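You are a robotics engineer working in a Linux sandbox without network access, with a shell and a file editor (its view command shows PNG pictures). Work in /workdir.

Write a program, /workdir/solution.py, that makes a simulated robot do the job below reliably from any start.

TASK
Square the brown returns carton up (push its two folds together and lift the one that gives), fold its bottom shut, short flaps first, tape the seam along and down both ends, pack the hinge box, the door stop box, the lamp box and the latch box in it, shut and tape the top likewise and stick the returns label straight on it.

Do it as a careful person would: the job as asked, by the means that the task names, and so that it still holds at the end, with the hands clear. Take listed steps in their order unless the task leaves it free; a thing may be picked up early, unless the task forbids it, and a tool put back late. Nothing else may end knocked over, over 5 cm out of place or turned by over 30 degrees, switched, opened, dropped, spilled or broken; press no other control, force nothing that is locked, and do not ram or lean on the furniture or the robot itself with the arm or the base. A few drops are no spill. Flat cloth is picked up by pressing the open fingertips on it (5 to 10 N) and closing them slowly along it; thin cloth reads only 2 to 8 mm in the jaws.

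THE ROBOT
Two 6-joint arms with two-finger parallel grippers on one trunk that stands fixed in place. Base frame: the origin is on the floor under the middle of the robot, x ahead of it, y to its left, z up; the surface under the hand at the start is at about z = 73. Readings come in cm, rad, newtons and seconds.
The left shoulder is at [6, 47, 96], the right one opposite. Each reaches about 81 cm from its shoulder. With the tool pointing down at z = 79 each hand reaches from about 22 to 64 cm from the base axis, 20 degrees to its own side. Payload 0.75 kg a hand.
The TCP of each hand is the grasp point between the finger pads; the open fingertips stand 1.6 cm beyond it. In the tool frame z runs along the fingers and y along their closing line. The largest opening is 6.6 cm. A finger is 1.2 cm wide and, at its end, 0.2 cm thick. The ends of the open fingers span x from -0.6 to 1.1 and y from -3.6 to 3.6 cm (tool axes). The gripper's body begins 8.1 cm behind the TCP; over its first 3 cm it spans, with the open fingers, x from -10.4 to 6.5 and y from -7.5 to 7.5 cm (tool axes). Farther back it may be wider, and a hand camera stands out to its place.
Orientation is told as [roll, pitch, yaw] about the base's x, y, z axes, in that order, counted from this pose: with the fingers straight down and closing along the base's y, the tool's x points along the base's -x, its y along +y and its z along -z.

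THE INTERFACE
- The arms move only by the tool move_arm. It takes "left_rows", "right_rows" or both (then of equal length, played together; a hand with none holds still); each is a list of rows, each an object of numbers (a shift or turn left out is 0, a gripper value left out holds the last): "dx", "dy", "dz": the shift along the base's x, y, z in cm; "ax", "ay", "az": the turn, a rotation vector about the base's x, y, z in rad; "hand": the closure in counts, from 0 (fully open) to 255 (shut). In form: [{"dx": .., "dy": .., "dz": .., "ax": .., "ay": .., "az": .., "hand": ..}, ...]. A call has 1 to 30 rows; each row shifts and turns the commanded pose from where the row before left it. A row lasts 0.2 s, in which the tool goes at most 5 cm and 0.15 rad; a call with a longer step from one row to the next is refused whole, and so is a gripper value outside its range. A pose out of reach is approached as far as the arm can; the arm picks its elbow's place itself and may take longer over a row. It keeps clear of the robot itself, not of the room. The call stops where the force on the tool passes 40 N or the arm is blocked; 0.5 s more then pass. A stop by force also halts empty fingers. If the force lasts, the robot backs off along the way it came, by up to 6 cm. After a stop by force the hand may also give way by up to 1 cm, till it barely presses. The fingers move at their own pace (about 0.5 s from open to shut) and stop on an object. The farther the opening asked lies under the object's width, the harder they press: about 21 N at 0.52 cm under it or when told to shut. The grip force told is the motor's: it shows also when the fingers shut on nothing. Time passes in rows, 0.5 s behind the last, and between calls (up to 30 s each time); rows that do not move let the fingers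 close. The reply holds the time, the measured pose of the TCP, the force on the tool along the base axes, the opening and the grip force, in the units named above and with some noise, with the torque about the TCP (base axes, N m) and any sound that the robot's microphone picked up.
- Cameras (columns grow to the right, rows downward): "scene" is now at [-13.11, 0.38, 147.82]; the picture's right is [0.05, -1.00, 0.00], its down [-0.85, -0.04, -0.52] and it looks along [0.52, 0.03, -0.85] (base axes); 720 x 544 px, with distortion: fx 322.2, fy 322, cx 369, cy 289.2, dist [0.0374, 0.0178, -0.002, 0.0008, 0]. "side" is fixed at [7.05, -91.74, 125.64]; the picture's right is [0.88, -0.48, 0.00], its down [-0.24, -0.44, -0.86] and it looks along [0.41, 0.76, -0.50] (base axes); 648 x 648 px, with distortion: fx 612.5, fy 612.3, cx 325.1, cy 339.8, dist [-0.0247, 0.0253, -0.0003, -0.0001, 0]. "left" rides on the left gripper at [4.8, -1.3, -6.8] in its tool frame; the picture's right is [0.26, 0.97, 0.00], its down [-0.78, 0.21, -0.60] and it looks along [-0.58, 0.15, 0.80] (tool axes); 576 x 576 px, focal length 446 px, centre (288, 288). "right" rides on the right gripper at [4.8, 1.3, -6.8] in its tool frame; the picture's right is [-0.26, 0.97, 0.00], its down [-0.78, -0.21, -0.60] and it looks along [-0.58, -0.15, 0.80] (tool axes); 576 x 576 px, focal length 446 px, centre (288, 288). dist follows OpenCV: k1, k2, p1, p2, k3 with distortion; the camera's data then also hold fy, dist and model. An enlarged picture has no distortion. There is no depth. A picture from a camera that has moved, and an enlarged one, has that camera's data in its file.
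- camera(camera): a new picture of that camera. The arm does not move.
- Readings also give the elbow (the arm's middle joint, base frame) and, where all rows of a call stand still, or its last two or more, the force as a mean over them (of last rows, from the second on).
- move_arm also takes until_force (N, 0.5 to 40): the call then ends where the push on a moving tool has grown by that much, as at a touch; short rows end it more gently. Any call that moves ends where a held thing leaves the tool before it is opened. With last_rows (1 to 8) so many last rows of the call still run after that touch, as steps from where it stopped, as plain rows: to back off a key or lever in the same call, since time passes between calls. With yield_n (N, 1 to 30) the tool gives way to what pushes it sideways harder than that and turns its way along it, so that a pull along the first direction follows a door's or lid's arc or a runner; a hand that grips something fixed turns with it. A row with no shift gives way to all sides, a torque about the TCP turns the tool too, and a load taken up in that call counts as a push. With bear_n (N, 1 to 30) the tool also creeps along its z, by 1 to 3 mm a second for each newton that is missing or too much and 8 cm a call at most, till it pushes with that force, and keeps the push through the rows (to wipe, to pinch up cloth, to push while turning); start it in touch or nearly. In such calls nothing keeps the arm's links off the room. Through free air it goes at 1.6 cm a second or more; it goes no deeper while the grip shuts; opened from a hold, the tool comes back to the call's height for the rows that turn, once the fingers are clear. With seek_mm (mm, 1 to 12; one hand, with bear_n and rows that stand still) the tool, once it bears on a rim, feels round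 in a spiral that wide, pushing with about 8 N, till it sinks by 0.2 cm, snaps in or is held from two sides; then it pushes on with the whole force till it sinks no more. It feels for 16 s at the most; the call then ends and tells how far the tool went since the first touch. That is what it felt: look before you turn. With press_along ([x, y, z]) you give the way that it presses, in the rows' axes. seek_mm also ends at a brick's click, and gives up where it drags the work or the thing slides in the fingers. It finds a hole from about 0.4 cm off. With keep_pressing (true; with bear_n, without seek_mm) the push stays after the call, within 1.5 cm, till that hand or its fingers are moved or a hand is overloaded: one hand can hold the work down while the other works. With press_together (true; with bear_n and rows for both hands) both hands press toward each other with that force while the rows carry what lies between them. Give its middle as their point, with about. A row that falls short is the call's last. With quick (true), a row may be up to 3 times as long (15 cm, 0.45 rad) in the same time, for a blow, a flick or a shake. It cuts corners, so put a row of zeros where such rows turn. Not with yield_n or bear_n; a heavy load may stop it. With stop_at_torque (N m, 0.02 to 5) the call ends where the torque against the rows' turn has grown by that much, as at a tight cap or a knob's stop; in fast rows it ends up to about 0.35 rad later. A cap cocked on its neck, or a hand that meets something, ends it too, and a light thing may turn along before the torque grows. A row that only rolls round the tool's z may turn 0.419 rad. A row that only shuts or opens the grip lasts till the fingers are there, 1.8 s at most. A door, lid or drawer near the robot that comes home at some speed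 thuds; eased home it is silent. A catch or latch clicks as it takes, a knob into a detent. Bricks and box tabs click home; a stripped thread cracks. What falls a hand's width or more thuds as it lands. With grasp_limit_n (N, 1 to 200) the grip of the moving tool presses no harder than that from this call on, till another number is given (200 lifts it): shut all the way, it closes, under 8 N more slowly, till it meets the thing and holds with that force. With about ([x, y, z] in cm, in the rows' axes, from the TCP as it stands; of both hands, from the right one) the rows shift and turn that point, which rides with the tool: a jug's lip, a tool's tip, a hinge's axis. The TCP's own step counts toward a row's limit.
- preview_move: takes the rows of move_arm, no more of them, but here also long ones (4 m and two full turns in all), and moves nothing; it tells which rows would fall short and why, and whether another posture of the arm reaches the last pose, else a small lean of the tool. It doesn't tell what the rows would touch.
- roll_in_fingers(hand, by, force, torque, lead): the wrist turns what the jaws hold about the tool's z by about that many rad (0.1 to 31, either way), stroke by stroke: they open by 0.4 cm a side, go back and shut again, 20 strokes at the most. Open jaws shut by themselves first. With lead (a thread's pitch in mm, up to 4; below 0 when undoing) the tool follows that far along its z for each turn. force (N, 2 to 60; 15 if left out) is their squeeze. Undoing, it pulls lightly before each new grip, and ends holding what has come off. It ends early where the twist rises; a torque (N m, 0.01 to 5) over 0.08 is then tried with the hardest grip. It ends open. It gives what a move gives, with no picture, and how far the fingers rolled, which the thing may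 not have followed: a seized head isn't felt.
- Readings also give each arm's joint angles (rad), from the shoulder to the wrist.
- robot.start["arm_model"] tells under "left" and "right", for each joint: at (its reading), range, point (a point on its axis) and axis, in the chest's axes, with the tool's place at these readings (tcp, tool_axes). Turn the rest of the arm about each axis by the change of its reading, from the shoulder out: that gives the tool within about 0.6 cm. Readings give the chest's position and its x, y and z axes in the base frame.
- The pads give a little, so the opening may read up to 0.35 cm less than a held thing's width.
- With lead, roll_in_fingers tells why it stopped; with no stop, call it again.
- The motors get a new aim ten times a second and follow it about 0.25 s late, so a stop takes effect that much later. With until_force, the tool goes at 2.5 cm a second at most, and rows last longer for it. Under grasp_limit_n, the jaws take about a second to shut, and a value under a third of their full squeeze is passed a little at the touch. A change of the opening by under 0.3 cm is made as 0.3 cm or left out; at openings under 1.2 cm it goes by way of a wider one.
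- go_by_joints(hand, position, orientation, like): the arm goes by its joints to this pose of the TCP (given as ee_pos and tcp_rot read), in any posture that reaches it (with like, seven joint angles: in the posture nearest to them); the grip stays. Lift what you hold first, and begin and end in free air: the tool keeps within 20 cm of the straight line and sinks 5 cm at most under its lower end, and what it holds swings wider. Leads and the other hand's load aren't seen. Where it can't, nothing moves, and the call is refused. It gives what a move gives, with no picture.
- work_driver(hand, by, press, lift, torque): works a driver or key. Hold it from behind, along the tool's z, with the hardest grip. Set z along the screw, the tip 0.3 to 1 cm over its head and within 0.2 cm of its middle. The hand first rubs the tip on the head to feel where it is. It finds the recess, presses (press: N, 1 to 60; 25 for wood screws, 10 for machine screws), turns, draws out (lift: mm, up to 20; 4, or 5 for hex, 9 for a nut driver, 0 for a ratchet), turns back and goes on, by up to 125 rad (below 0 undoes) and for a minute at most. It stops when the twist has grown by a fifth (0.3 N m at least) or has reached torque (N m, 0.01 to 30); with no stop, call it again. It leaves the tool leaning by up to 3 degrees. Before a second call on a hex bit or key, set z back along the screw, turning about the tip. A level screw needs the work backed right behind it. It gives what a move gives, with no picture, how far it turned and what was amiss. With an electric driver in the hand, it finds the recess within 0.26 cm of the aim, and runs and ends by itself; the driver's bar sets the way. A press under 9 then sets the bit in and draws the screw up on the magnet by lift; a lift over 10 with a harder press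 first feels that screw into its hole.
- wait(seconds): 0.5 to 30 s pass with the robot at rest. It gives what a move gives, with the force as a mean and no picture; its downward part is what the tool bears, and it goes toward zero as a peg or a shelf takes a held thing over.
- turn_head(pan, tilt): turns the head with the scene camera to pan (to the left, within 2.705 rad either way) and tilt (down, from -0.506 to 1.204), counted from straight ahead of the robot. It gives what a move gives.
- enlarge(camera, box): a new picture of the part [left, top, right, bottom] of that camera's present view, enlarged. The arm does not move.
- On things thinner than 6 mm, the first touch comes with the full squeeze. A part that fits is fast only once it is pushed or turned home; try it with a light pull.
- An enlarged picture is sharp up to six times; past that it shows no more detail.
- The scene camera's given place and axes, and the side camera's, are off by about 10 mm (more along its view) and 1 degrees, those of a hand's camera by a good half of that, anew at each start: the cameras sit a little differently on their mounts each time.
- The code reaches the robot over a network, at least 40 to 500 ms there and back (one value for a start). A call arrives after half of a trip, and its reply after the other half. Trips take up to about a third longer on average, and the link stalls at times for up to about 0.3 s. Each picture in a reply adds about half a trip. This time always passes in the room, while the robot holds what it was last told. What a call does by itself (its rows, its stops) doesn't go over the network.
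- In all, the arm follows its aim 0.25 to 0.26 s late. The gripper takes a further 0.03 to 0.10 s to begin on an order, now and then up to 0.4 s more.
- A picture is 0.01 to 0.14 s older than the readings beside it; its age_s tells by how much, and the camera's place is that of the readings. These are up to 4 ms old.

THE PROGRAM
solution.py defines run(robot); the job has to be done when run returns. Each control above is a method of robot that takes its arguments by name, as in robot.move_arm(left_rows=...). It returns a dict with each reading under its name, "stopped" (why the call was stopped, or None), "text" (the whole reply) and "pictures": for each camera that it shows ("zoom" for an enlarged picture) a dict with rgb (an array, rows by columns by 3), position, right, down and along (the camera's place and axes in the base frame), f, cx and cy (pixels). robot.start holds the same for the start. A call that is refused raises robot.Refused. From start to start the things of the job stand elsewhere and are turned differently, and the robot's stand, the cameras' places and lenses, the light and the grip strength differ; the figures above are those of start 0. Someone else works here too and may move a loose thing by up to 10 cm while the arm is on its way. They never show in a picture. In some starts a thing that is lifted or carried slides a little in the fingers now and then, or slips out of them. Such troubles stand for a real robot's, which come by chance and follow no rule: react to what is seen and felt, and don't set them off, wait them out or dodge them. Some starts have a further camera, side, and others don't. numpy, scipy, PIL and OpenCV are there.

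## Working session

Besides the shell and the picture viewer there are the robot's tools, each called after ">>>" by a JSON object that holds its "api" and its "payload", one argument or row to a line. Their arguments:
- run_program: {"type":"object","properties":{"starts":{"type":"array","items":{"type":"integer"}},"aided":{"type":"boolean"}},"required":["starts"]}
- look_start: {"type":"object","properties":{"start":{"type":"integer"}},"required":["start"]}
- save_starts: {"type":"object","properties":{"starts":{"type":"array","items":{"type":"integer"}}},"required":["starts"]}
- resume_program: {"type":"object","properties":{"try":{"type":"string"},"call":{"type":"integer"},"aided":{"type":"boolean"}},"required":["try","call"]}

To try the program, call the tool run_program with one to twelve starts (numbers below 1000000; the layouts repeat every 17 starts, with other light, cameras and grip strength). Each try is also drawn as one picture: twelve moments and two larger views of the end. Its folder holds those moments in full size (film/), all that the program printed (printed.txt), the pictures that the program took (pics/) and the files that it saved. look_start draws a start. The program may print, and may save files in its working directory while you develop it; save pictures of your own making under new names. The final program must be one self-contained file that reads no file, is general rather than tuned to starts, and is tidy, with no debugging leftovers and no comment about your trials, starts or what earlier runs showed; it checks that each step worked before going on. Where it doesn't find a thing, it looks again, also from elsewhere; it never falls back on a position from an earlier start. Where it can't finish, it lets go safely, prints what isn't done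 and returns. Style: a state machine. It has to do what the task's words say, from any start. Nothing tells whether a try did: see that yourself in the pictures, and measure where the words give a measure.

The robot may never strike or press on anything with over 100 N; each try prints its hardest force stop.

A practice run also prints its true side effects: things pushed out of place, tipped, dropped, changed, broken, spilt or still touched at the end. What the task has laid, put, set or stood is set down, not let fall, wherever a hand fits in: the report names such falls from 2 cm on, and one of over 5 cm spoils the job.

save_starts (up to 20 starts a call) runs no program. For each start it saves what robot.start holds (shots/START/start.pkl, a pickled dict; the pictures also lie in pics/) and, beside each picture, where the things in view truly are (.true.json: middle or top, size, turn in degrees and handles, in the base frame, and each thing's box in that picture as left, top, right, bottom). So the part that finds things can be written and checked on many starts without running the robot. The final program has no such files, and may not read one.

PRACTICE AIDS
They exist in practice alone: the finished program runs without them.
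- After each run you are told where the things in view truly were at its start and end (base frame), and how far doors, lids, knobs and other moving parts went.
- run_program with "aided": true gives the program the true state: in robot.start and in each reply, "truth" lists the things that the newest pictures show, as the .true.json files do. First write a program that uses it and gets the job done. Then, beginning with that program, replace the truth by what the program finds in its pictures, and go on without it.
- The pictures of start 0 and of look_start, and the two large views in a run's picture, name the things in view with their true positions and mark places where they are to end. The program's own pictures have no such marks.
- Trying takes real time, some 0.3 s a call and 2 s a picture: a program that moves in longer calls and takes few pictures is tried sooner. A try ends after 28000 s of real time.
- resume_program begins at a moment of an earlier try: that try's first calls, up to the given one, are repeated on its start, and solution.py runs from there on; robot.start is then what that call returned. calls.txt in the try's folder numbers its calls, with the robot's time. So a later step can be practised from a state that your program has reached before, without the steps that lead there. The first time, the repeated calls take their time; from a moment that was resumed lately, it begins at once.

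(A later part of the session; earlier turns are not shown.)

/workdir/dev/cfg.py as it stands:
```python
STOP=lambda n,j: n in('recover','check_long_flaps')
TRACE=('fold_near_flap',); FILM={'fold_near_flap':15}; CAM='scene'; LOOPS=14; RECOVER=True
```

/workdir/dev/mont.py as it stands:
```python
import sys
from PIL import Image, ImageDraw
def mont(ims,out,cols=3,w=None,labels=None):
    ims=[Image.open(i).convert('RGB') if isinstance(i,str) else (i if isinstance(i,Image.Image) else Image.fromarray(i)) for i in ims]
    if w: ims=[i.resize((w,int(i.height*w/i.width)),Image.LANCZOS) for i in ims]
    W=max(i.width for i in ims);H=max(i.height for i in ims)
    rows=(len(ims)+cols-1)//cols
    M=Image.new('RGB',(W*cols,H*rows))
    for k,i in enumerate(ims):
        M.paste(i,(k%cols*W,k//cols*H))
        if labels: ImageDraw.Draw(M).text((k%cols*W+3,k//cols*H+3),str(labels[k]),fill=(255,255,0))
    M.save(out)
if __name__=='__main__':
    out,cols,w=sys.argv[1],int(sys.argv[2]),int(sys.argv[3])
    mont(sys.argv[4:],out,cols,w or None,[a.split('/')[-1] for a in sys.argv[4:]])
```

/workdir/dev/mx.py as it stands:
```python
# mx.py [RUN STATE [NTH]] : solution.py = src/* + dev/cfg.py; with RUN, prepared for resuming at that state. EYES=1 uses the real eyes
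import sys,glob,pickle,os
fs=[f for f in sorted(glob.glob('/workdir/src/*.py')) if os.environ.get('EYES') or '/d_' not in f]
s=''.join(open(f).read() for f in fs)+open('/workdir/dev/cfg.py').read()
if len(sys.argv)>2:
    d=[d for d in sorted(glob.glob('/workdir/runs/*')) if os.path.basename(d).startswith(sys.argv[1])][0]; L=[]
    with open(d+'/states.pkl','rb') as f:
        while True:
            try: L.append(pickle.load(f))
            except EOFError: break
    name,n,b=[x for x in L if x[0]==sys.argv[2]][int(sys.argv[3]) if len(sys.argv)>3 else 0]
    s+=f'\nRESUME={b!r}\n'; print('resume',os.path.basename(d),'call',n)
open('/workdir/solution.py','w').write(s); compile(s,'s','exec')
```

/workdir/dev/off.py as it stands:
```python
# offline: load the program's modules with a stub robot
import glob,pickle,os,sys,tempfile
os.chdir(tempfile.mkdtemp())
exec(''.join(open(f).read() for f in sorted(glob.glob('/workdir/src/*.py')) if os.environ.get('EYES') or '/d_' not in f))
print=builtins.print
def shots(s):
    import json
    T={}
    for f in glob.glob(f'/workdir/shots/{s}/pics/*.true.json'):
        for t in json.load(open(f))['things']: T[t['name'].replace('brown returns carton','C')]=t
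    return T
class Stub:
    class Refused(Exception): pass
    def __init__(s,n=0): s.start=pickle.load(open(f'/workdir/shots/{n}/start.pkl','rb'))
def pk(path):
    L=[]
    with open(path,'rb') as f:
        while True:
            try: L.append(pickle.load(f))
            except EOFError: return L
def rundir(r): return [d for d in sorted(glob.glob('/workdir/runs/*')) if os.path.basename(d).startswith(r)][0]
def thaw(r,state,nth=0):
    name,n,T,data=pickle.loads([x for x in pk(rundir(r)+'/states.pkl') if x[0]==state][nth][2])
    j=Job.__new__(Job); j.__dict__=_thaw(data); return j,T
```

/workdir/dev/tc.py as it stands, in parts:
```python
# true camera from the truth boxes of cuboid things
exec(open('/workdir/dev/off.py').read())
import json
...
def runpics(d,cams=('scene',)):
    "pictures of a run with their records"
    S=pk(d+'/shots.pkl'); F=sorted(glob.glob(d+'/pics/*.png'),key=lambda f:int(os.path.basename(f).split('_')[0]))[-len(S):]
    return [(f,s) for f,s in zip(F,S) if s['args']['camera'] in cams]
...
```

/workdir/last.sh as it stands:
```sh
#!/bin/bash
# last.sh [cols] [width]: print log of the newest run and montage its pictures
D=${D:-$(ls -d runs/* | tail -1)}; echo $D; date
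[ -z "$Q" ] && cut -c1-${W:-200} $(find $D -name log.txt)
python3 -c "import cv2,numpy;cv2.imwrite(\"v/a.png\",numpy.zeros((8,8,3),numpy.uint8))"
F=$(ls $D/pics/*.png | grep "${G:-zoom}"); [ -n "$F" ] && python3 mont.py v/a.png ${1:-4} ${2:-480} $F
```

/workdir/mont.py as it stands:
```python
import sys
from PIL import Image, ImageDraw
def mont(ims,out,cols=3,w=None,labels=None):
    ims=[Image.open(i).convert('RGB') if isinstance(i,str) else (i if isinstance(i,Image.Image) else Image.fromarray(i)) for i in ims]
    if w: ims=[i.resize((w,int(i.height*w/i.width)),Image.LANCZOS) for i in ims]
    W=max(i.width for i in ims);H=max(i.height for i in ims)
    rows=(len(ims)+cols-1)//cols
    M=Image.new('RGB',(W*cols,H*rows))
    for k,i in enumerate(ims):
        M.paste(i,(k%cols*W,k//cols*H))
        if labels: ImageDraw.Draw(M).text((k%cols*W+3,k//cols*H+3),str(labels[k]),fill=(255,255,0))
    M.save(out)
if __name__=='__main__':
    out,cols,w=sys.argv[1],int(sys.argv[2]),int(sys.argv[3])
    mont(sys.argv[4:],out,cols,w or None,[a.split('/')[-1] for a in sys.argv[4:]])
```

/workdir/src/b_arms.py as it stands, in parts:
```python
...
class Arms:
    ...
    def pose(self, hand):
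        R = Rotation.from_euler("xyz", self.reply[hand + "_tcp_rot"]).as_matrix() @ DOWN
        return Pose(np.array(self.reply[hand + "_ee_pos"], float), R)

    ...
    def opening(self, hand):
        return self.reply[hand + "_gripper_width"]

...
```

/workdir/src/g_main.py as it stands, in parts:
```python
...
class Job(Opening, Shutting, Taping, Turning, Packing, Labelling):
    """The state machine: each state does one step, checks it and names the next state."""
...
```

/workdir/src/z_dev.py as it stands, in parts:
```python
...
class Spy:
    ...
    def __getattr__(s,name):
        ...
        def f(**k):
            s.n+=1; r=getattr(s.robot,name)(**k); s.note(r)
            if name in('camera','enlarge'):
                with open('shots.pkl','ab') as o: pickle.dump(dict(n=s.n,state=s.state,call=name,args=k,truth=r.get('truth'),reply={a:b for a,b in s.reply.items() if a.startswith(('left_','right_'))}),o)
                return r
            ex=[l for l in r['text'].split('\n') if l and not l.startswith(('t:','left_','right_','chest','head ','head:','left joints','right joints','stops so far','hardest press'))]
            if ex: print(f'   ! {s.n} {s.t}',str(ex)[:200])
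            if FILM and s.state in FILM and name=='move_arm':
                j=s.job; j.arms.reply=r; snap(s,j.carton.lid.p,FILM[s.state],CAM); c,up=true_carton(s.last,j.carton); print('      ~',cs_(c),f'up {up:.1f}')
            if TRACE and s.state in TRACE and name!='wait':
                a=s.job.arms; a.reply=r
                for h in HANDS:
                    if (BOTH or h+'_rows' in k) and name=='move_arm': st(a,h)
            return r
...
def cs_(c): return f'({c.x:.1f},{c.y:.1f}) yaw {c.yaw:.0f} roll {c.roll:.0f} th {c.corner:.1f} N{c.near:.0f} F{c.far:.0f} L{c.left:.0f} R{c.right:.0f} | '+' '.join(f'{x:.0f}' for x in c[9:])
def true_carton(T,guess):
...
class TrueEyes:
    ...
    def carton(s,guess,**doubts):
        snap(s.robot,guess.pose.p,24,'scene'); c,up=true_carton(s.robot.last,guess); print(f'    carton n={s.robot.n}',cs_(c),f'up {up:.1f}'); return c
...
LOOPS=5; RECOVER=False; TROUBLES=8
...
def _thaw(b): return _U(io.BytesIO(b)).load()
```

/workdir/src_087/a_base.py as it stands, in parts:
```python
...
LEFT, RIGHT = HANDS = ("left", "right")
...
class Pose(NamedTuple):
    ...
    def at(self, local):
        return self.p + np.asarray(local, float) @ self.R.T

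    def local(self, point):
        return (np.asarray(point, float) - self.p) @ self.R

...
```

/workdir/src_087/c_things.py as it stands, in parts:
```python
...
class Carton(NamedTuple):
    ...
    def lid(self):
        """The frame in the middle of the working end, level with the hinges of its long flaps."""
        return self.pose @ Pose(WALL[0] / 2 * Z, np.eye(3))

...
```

View /workdir/v/a.png

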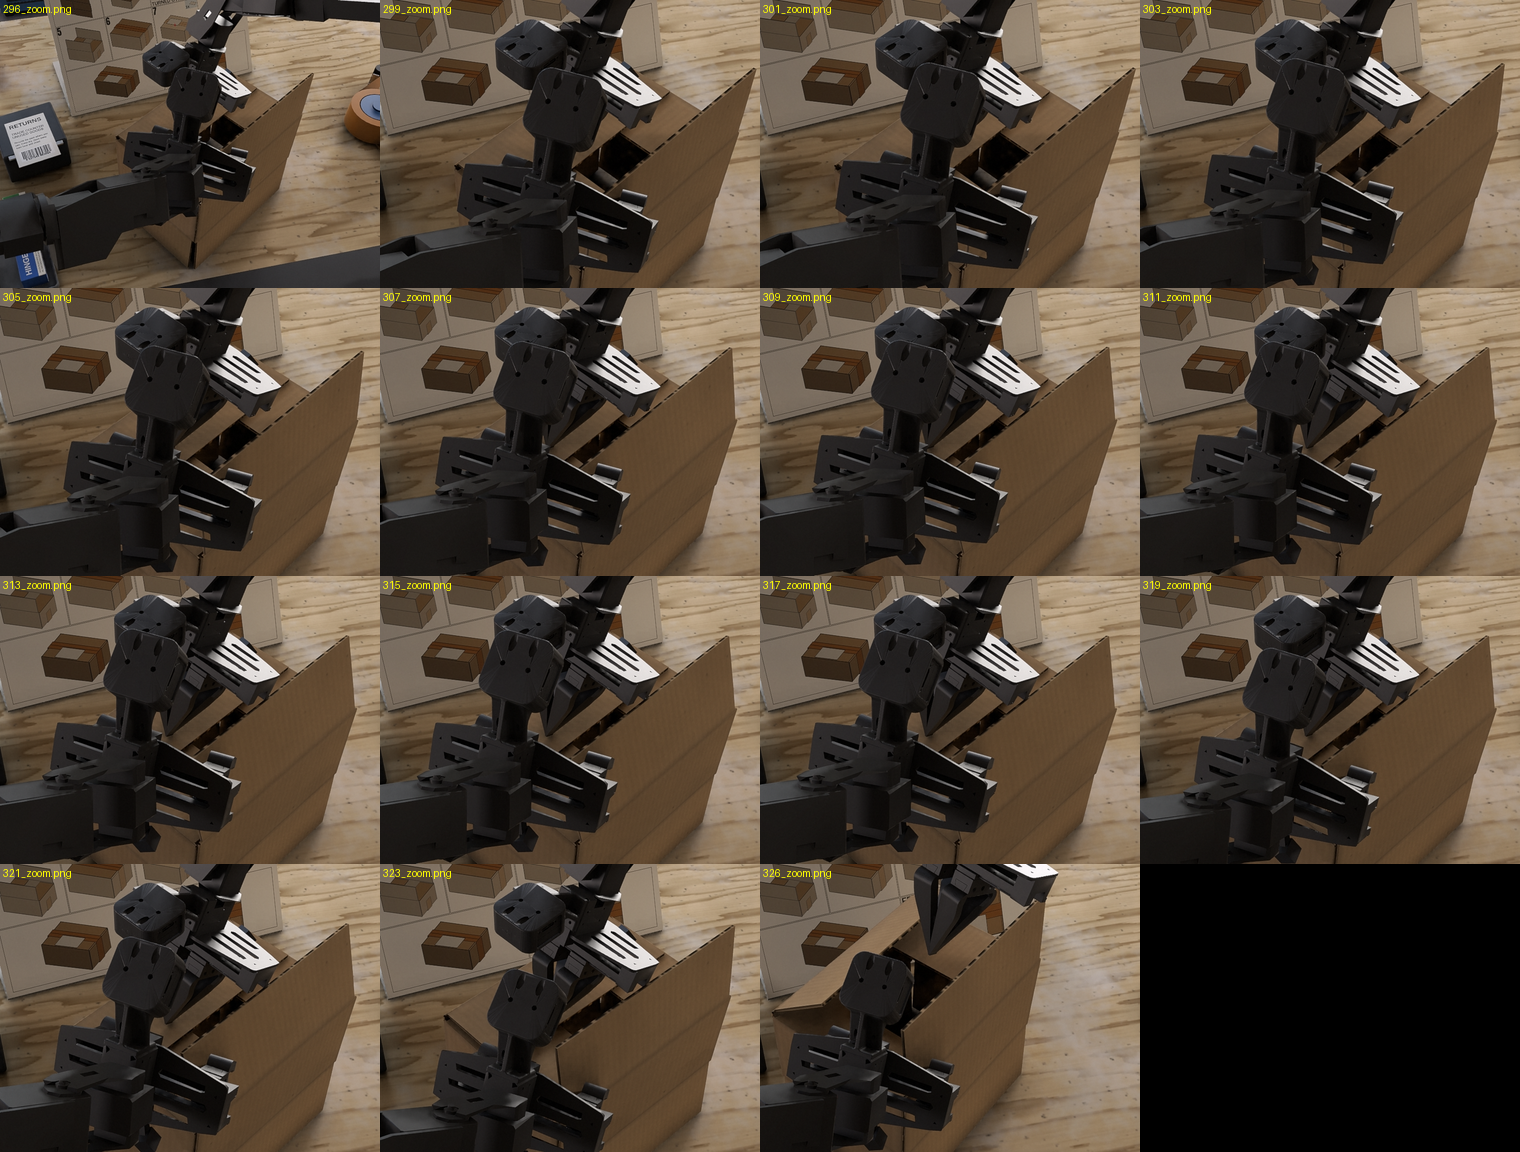

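```bash
cd /workdir; cat > dev/t5.py <<'E'
exec(open('/workdir/dev/off.py').read())
np.set_printoptions(precision=1,suppress=True,linewidth=200)
for d in sorted(glob.glob('/workdir/runs/088*')+glob.glob('/workdir/runs/092*')):
    L=pk(d+'/states.pkl')
    for i,x in enumerate(L[:-1]):
        if x[0]!='fold_near_flap': continue
        j=Job.__new__(Job); j.__dict__=_thaw(pickle.loads(x[2])[3]); a=j.arms; lid=j.carton.lid
        k=[s for s in pk(d+'/shots.pkl') if s['n']>L[i+1][1]][0]; c,_=true_carton({t['name'].replace('brown returns carton','C'):t for t in k['truth']},j.carton)
        print(d[-11:],j.stage,L[i-1][0][:4],'Rtip',lid.local(a.pose(RIGHT).at((0,0,1.6))),'rail',lid.local(a.pose(RIGHT).at((3,7.5,-8.1))),'Lnear',lid.local(a.pose(LEFT).at((0,-3.3,1.6))),f'yaw {j.carton.yaw:.0f} -> N{c.near:.0f}')
E
python3 dev/t5.py
```

```text
/088_start0 0 fold Rtip [-5.4  4.   0.4] rail [ 1.5 -2.5  8.8] Lnear [-7.9 -9.7  6. ] yaw -65 -> N90
/088_start1 0 fold Rtip [-5.1  3.9  0.2] rail [ 1.3 -3.1  8.5] Lnear [-8.1 -9.5  5.5] yaw -63 -> N1
/088_start1 0 hold Rtip [-1.9  2.2  0.2] rail [ 3.8 -5.3  8.6] Lnear [ -9.  -11.1  12.1] yaw -82 -> N90
088_start16 0 fold Rtip [-5.1  3.2  0.4] rail [ 1.8 -3.5  8.5] Lnear [-7.4 -9.6  5.7] yaw -69 -> N2
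088_start16 0 hold Rtip [-1.8  2.5  0.4] rail [ 3.9 -5.1  8.7] Lnear [ -9.1 -11.2  12. ] yaw -72 -> N90
088_start16 3 fold Rtip [-4.6  2.2  0.3] rail [ 1.3 -5.2  8.6] Lnear [-8.6 -9.6  5.8] yaw -57 -> N89
/088_start2 0 fold Rtip [-5.2  3.6  0.1] rail [ 1.5 -3.3  8.4] Lnear [-8.  -9.5  5.8] yaw -68 -> N90
/088_start3 0 fold Rtip [-5.5  4.1  0.5] rail [ 1.7 -2.5  8.6] Lnear [-8.1 -9.9  5.6] yaw -71 -> N90
/088_start3 3 fold Rtip [-5.   2.1  0.4] rail [ 0.9 -5.3  8.8] Lnear [ -9.  -10.4   5.6] yaw -57 -> N90
/088_start6 0 fold Rtip [-5.   3.8  0.5] rail [ 1.6 -3.   8.8] Lnear [-8.2 -9.6  5.9] yaw -64 -> N36
/088_start8 0 fold Rtip [-5.1  2.3  0. ] rail [ 1.3 -4.8  8.3] Lnear [-7.4 -9.9  5.8] yaw -61 -> N30
/088_start8 0 hold Rtip [-1.9  2.2  0. ] rail [ 3.8 -5.3  8.5] Lnear [ -9.1 -11.   12.1] yaw -61 -> N90
092_start12 0 fold Rtip [-4.6  3.9  0.7] rail [ 2.3 -2.7  9. ] Lnear [-4.8 -9.6  6.6] yaw -65 -> N90
092_start13 0 fold Rtip [-5.3  4.4  0.4] rail [ 1.5 -2.4  8.6] Lnear [-6.  -8.7  5.9] yaw -63 -> N7
092_start13 0 hold Rtip [-2.   2.3  0.3] rail [ 3.8 -5.3  8.7] Lnear [ -6.6 -11.4  12.1] yaw -61 -> N6
092_start13 0 hold Rtip [-2.1  2.1  0.4] rail [ 3.7 -5.5  8.7] Lnear [ -6.4 -11.5  12.1] yaw -63 -> N6
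/092_start4 0 fold Rtip [-4.7  1.8 -0.1] rail [ 1.2 -5.5  8.3] Lnear [ -6.5 -10.2   5.8] yaw -57 -> N5
/092_start4 0 hold Rtip [-2.1  2.  -0.2] rail [ 3.6 -5.3  8.4] Lnear [ -7.3 -11.2  12.1] yaw -56 -> N4
/092_start4 0 hold Rtip [-1.8  2.1 -0.2] rail [ 3.9 -5.4  8.3] Lnear [ -5.4 -11.2  12.1] yaw -90 -> N6
/092_start5 0 fold Rtip [-4.9  3.9  0.4] rail [ 1.6 -3.1  8.7] Lnear [-6.8 -9.5  5.4] yaw -63 -> N90
/092_start7 0 fold Rtip [-5.1  2.5  0.5] rail [ 1.4 -4.6  8.7] Lnear [ -6.3 -10.    6.2] yaw -61 -> N90
/092_start9 0 fold Rtip [-5.   4.1  0.2] rail [ 1.3 -3.1  8.5] Lnear [-6.7 -8.7  6.4] yaw -56 -> N2
/092_start9 0 hold Rtip [-2.2  2.2  0.2] rail [ 3.6 -5.2  8.5] Lnear [ -7.3 -11.   12.1] yaw -55 -> N1
```

```bash
cd /workdir; python3 - <<'E'
s=open('/workdir/src/z_dev.py').read()
s=s.replace("print('      ~',cs_(c),f'up {up:.1f}')","a=j.arms; print(' ~',s.n,cs_(c).split('|')[0].replace('roll ','r'),'L',c.lid.local(a.pose(LEFT).at((0,-a.opening(LEFT)/2,1.6))),'R',c.lid.local(a.pose(RIGHT).at((0,0,1.6))),'bias',a.bias[LEFT]@c.lid.R)")
open('/workdir/src/z_dev.py','w').write(s)
E
cat > dev/cfg.py <<'E'
STOP=lambda n,j: n in('recover','check_long_flaps')
FILM={'fold_near_flap':15,'fold_far_flap':15,'hold_left_flap':15}; CAM='side'; LOOPS=14; RECOVER=True
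E
python3 dev/mx.py 092_start9 hold_left_flap
```

```text
resume 092_start9 call 167
```

>>> {"api": "resume_program", "payload": {
  "try": "092_start9",
  "call": 167,
  "aided": true
}}

```text
start 9: the program ran to its end; ended at 323 s after 88 calls; force stops 0; side effects: returns carton left bottom is still touched; returns carton front bottom is still touched; picture: runs/094_start9/film.png
truly, at the start (base frame, cm): hinge box middle [29.1, 18.1, 74.9], turned -69.0 degrees; brown returns carton inside top [38.6, -12.7, 81.8], turned -91.0 degrees; door stop box middle [32.9, 8.6, 75.4], turned -69.0 degrees; lamp box middle [36.4, 20.9, 76.3], turned -69.0 degrees; latch box middle [40.3, 11.5, 75.1], turned -69.0 degrees; returns label middle [52.4, 22.3, 80.5], turned -114.0 degrees; spares tray middle [34.7, 14.7, 73.6], turned -69.0 degrees; label feeder middle [54.7, 21.2, 76.7], turned -114.0 degrees; brown returns carton left bottom flap middle [34.2, -9.1, 73.9], turned to 0.0 degrees (shut 90.0, open 0.0); brown returns carton front bottom flap middle [33.7, -12.6, 73.2], turned to 0.0 degrees (shut 90.0, open 0.0); brown returns carton left wall middle [43.2, -9.3, 73.9], turned to 2.0 degrees (shut 90.0, open 0.0); brown returns carton back bottom flap middle [33.3, -29.6, 74.2], turned to 0.0 degrees (shut 90.0, open 0.0); brown returns carton right bottom flap middle [33.6, -33.1, 73.5], turned to -0.0 degrees (shut 90.0, open 0.0); brown returns carton back wall middle [42.7, -29.8, 74.2], turned to 178.0 degrees (shut 90.0, open 0.0); brown returns carton left top flap middle [52.2, -9.5, 73.9], turned to 0.0 degrees (shut 90.0, open 0.0); brown returns carton front top flap middle [52.5, -13.0, 73.2], turned to 0.0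 degrees (shut 90.0, open 0.0)
truly, at the end (base frame, cm): brown returns carton middle [34.1, -28.6, 86.6], turned -50.0 degrees; hinge box middle [29.1, 18.1, 74.9], turned -69.0 degrees; door stop box middle [32.9, 8.6, 75.4], turned -69.0 degrees; lamp box middle [36.4, 21.0, 76.3], turned -69.0 degrees; latch box middle [40.3, 11.6, 75.1], turned -69.0 degrees; returns label middle [52.4, 22.3, 80.5], turned -114.0 degrees; brown returns carton left bottom flap middle [35.7, -17.2, 90.2], turned to 105.0 degrees (shut 90.0, open 0.0); brown returns carton left wall middle [33.2, -13.9, 86.6], turned to 87.7 degrees (shut 90.0, open 0.0); brown returns carton front bottom flap middle [34.2, -28.5, 96.0], turned to 1.7 degrees (shut 90.0, open 0.0); brown returns carton back bottom flap middle [45.2, -20.2, 94.3], turned to 53.4 degrees (shut 90.0, open 0.0); brown returns carton left top flap middle [33.1, -13.9, 77.6], turned to -1.3 degrees (shut 90.0, open 0.0); brown returns carton front top flap middle [33.9, -28.8, 77.3], turned to -3.2 degrees (shut 90.0, open 0.0); brown returns carton back wall middle [47.8, -18.0, 86.6], turned to 92.3 degrees (shut 90.0, open 0.0); brown returns carton right bottom flap middle [46.1, -29.2, 91.4], turned to 89.2 degrees (shut 90.0, open 0.0); brown returns carton right wall middle [48.8, -32.6, 86.6], turned to 87.7 degrees (shut 90.0, open 0.0); brown returns carton right top flap middle [48.8, -32.6, 77.6], turned to 0.3 degrees (shut 90.0, open 0.0)
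truly, parts that move: brown returns carton left bottom flap turns from 90 (shut) to 0 (open) degrees: 0 at the start, 0 to 113.2 on the way, 105 at the end; brown returns carton front bottom flap turns from 90 (shut) to 0 (open) degrees: 0 at the start, -1.7 to 9.5 on the way, 1.7 at the end; brown returns carton left wall turns from 90 (shut) to 0 (open) degrees: 2 at the start, 2 to 135 on the way, 87.7 at the end; brown returns carton back bottom flap turns from 90 (shut) to 0 (open) degrees: 0 at the start, -27.2 to 90.3 on the way, 53.4 at the end; brown returns carton right bottom flap turns from 90 (shut) to 0 (open) degrees: -0 at the start, -0 to 160.2 on the way, 89.2 at the end; brown returns carton back wall turns from 90 (shut) to 0 (open) degrees: 178 at the start, 45 to 178 on the way, 92.3 at the end; brown returns carton left top flap turns from 90 (shut) to 0 (open) degrees: 0 at the start, -1.7 to 0 on the way, -1.3 at the end; brown returns carton front top flap turns from 90 (shut) to 0 (open) degrees: 0 at the start, -3.2 to 2.2 on the way, -3.2 at the end
```

```bash
cd /workdir; ./last.sh 8 200 | grep -v '!' | sed 's/ | .*up / up/; s/ r-\?0 / /' | cut -c1-130 | tr -s ' '
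```

```text
runs/094_start9
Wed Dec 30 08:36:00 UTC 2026
== hold_left_flap n=167 t=245.9
 ~ 170 (38.8,-24.2) yaw -50 th 87.2 N-1 F-7 L31 R48 L [-6.4 -2.8 12.4] R [ 15.2 -28.2 7.7] bias [ 0.2 0.7 -0.1]
 carton n=174 (38.8,-24.2) yaw -50 roll 0 th 87.2 N-1 F-7 L31 R48 up0.1
 ~ 176 (38.8,-24.2) yaw -50 th 87.2 N-1 F-7 L31 R48 L [-15.1 -10.3 7.4] R [ 15.2 -28.3 7.7] bias [0. 0. 0.]
 ~ 178 (38.8,-24.2) yaw -50 th 87.2 N-1 F-7 L31 R48 L [-11.1 -10.2 4.1] R [ 15.2 -28.3 7.7] bias [0. 0. 0.]
 ~ 180 (39.1,-24.4) yaw -49 th 87.1 N-1 F-7 L40 R48 L [ -9.8 -10.5 2.9] R [ 14.6 -28.4 7.7] bias [0. 0. 0.]
 ~ 182 (39.2,-24.5) yaw -49 th 87.2 N-1 F-7 L41 R48 L [ -9.8 -10.5 2.9] R [ 14.4 -28.5 7.8] bias [0.3 0.4 0.2]
 ~ 184 (39.2,-24.5) yaw -49 th 87.4 N-1 F-7 L41 R48 L [ -9.8 -10.5 2.8] R [ 14.4 -28.5 7.7] bias [0.4 0.7 0.4]
 ~ 186 (40.3,-25.0) yaw -50 th 86.7 N-1 F-7 L53 R48 L [ -9.5 -10.4 2.1] R [ 13.5 -28.9 7.7] bias [0.4 0.7 0.4]
 ~ 188 (40.3,-25.1) yaw -49 th 86.8 N-1 F-7 L56 R48 L [ -9.4 -10.4 2. ] R [ 13.5 -28.9 7.7] bias [ 0.2 0.5 -0.2]
 ~ 190 (40.3,-25.1) yaw -49 th 86.8 N-1 F-7 L58 R48 L [ -9.2 -10.4 2. ] R [ 13.4 -28.9 7.7] bias [-0.1 0.2 -0.6]
 ~ 192 (40.2,-25.2) yaw -49 th 87.2 N-2 F-7 L74 R48 L [ -8.8 -10.4 1.3] R [ 13.4 -28.8 7.7] bias [-0.1 0.2 -0.6]
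 ~ 194 (40.2,-25.2) yaw -50 th 87.8 N-2 F-7 L112 R48 L [ -9. -10.2 -0.7] R [ 13.5 -28.7 7.7] bias [-0.5 -0. -2.1]
 ~ 196 (40.1,-25.1) yaw -50 th 87.8 N-2 F-7 L113 R48 L [ -8.9 -10.2 -0.7] R [ 13.7 -28.7 7.7] bias [-0.7 -0.4 -1.5]
 carton n=197 (40.1,-25.1) yaw -50 roll 0 th 87.8 N-2 F-7 L113 R48 up0.1
== crease_right_flap n=197 t=266.6
== fold_far_flap n=206 t=280.6
 ~ 208 (39.7,-24.4) yaw -51 th 87.7 N-1 F-9 L102 R102 L [ -7.6 -10.5 -0.4] R [11.8 -0. 6.8] bias [-0.7 -0.4 -1.5]
 carton n=211 (39.7,-24.4) yaw -51 roll -0 th 87.7 N-1 F-9 L102 R102 up0.1
 ~ 213 (39.3,-24.5) yaw -51 th 87.8 N-1 F-7 L79 R89 L [-6.9 -8.2 1.3] R [-4. 12.7 5.6] bias [-0.3 -0.2 -0.8]
 ~ 215 (39.3,-24.5) yaw -51 th 87.8 N-1 F-7 L87 R89 L [-7.1 -8. 0.6] R [-4. 12.7 5.6] bias [-0.7 -0.5 -1.8]
 ~ 217 (39.3,-24.5) yaw -51 th 87.9 N-1 F-7 L85 R89 L [-7.2 -8. 0.7] R [-4.1 12.7 5.6] bias [-0.7 -0.7 -1.7]
 ~ 219 (37.4,-25.8) yaw -55 th 89.6 N2 F77 L89 R89 L [-6.9 -6.8 0.7] R [-4.5 4.5 1.3] bias [-0.6 -0.7 -1.7]
 ~ 221 (37.6,-25.7) yaw -55 th 89.6 N2 F90 L90 R90 L [-6.7 -6.9 1.1] R [-4.5 4.4 0.2] bias [-0.6 -0.7 -1.7]
 ~ 223 (37.6,-25.7) yaw -55 th 89.6 N2 F90 L90 R90 L [-6.9 -8.7 7.2] R [-4.5 4.4 0.2] bias [-0.6 -0.7 -1.7]
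 carton n=224 (37.6,-25.7) yaw -55 roll -0 th 89.6 N2 F90 L90 R90 up0.1
== fold_near_flap n=224 t=297.6
 ~ 226 (37.6,-25.7) yaw -55 th 89.6 N2 F90 L90 R90 L [ -7.2 -10.3 7. ] R [-4.5 4.4 0.2] bias [-0.6 -0.7 -1.7]
 ~ 228 (37.6,-25.7) yaw -55 th 89.6 N2 F90 L90 R90 L [ -7.2 -10.6 6.5] R [-4.5 4.4 0.2] bias [-0.5 -0.3 -1.9]
 ~ 230 (37.6,-25.7) yaw -55 th 89.6 N2 F90 L90 R90 L [ -7.1 -10.2 5.1] R [-4.5 4.4 0.2] bias [-0.4 0.2 -1.9]
 ~ 232 (37.7,-25.7) yaw -55 th 89.6 N3 F90 L90 R90 L [-6.5 -6.3 6.6] R [-4.5 4.4 0.2] bias [-0.4 0.2 -1.9]
 ~ 234 (37.7,-25.7) yaw -55 th 89.6 N2 F90 L90 R90 L [-6.8 -6.5 6.7] R [-4.5 4.4 0.2] bias [-0.8 -1. -2.1]
 ~ 236 (37.7,-25.7) yaw -55 th 89.6 N5 F90 L90 R90 L [-6.8 -6.1 6.2] R [-4.5 4.4 0.2] bias [-0.8 -1. -2.1]
 ~ 238 (37.7,-25.7) yaw -55 th 89.6 N5 F90 L90 R90 L [-6.8 -6.1 6.2] R [-4.5 4.4 0.2] bias [-0.8 -1. -2.1]
 ~ 240 (37.7,-25.6) yaw -55 th 89.6 N9 F90 L90 R90 L [-7.2 -5.7 5.6] R [-4.5 4.4 0.2] bias [-0.8 -1. -2.1]
 ~ 242 (37.7,-25.6) yaw -55 th 89.6 N9 F90 L90 R90 L [-7.2 -5.7 5.5] R [-4.5 4.4 0.2] bias [-0.6 -0.4 -2.4]
 ~ 244 (37.8,-25.6) yaw -55 th 89.6 N10 F90 L90 R90 L [-7.5 -5.7 4.5] R [-4.5 4.4 0.2] bias [-0.6 -0.4 -2.4]
 ~ 246 (37.8,-25.6) yaw -55 th 89.6 N10 F90 L90 R90 L [-7.5 -5.8 4.4] R [-4.5 4.4 0.2] bias [-0.3 0.9 -2.3]
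 ~ 248 (37.8,-25.6) yaw -55 th 89.6 N9 F90 L90 R90 L [-7.6 -5.9 3.5] R [-4.5 4.4 0.2] bias [-0.3 0.9 -2.3]
 ~ 250 (37.8,-25.6) yaw -55 th 89.6 N9 F90 L90 R90 L [-7.6 -5.9 3.3] R [-4.5 4.4 0.2] bias [-0. 1.6 -1.9]
 ~ 252 (38.0,-25.4) yaw -55 th 89.6 N4 F90 L90 R90 L [-7.9 -6.4 0.7] R [-4.5 4.3 0.2] bias [-0. 0.8 -0.9]
 ~ 254 (41.0,-23.3) yaw -50 th 87.7 N2 F53 L104 R89 L [-7.9 -6.6 -0. ] R [-4.3 1. 10.1] bias [ 0.1 0.8 -1. ]
== check_long_flaps n=255 t=323.0
```

```bash
cd /workdir && wc -l src/*.py && cat dev/cfg.py && ls runs | tail -20
```

```text
  335 src/a_base.py
  280 src/b_arms.py
  149 src/c_things.py
  655 src/e_job.py
  315 src/f_job.py
   97 src/g_main.py
  136 src/z_dev.py
 1967 total
STOP=lambda n,j: n in('recover','check_long_flaps')
FILM={'fold_near_flap':15,'fold_far_flap':15,'hold_left_flap':15}; CAM='side'; LOOPS=14; RECOVER=True
088_start1
088_start11
088_start16
088_start2
088_start3
088_start6
088_start8
089_start1
090_start1
091_start1
092_start10
092_start11
092_start12
092_start13
092_start4
092_start5
092_start7
092_start9
093_start4
094_start9
```

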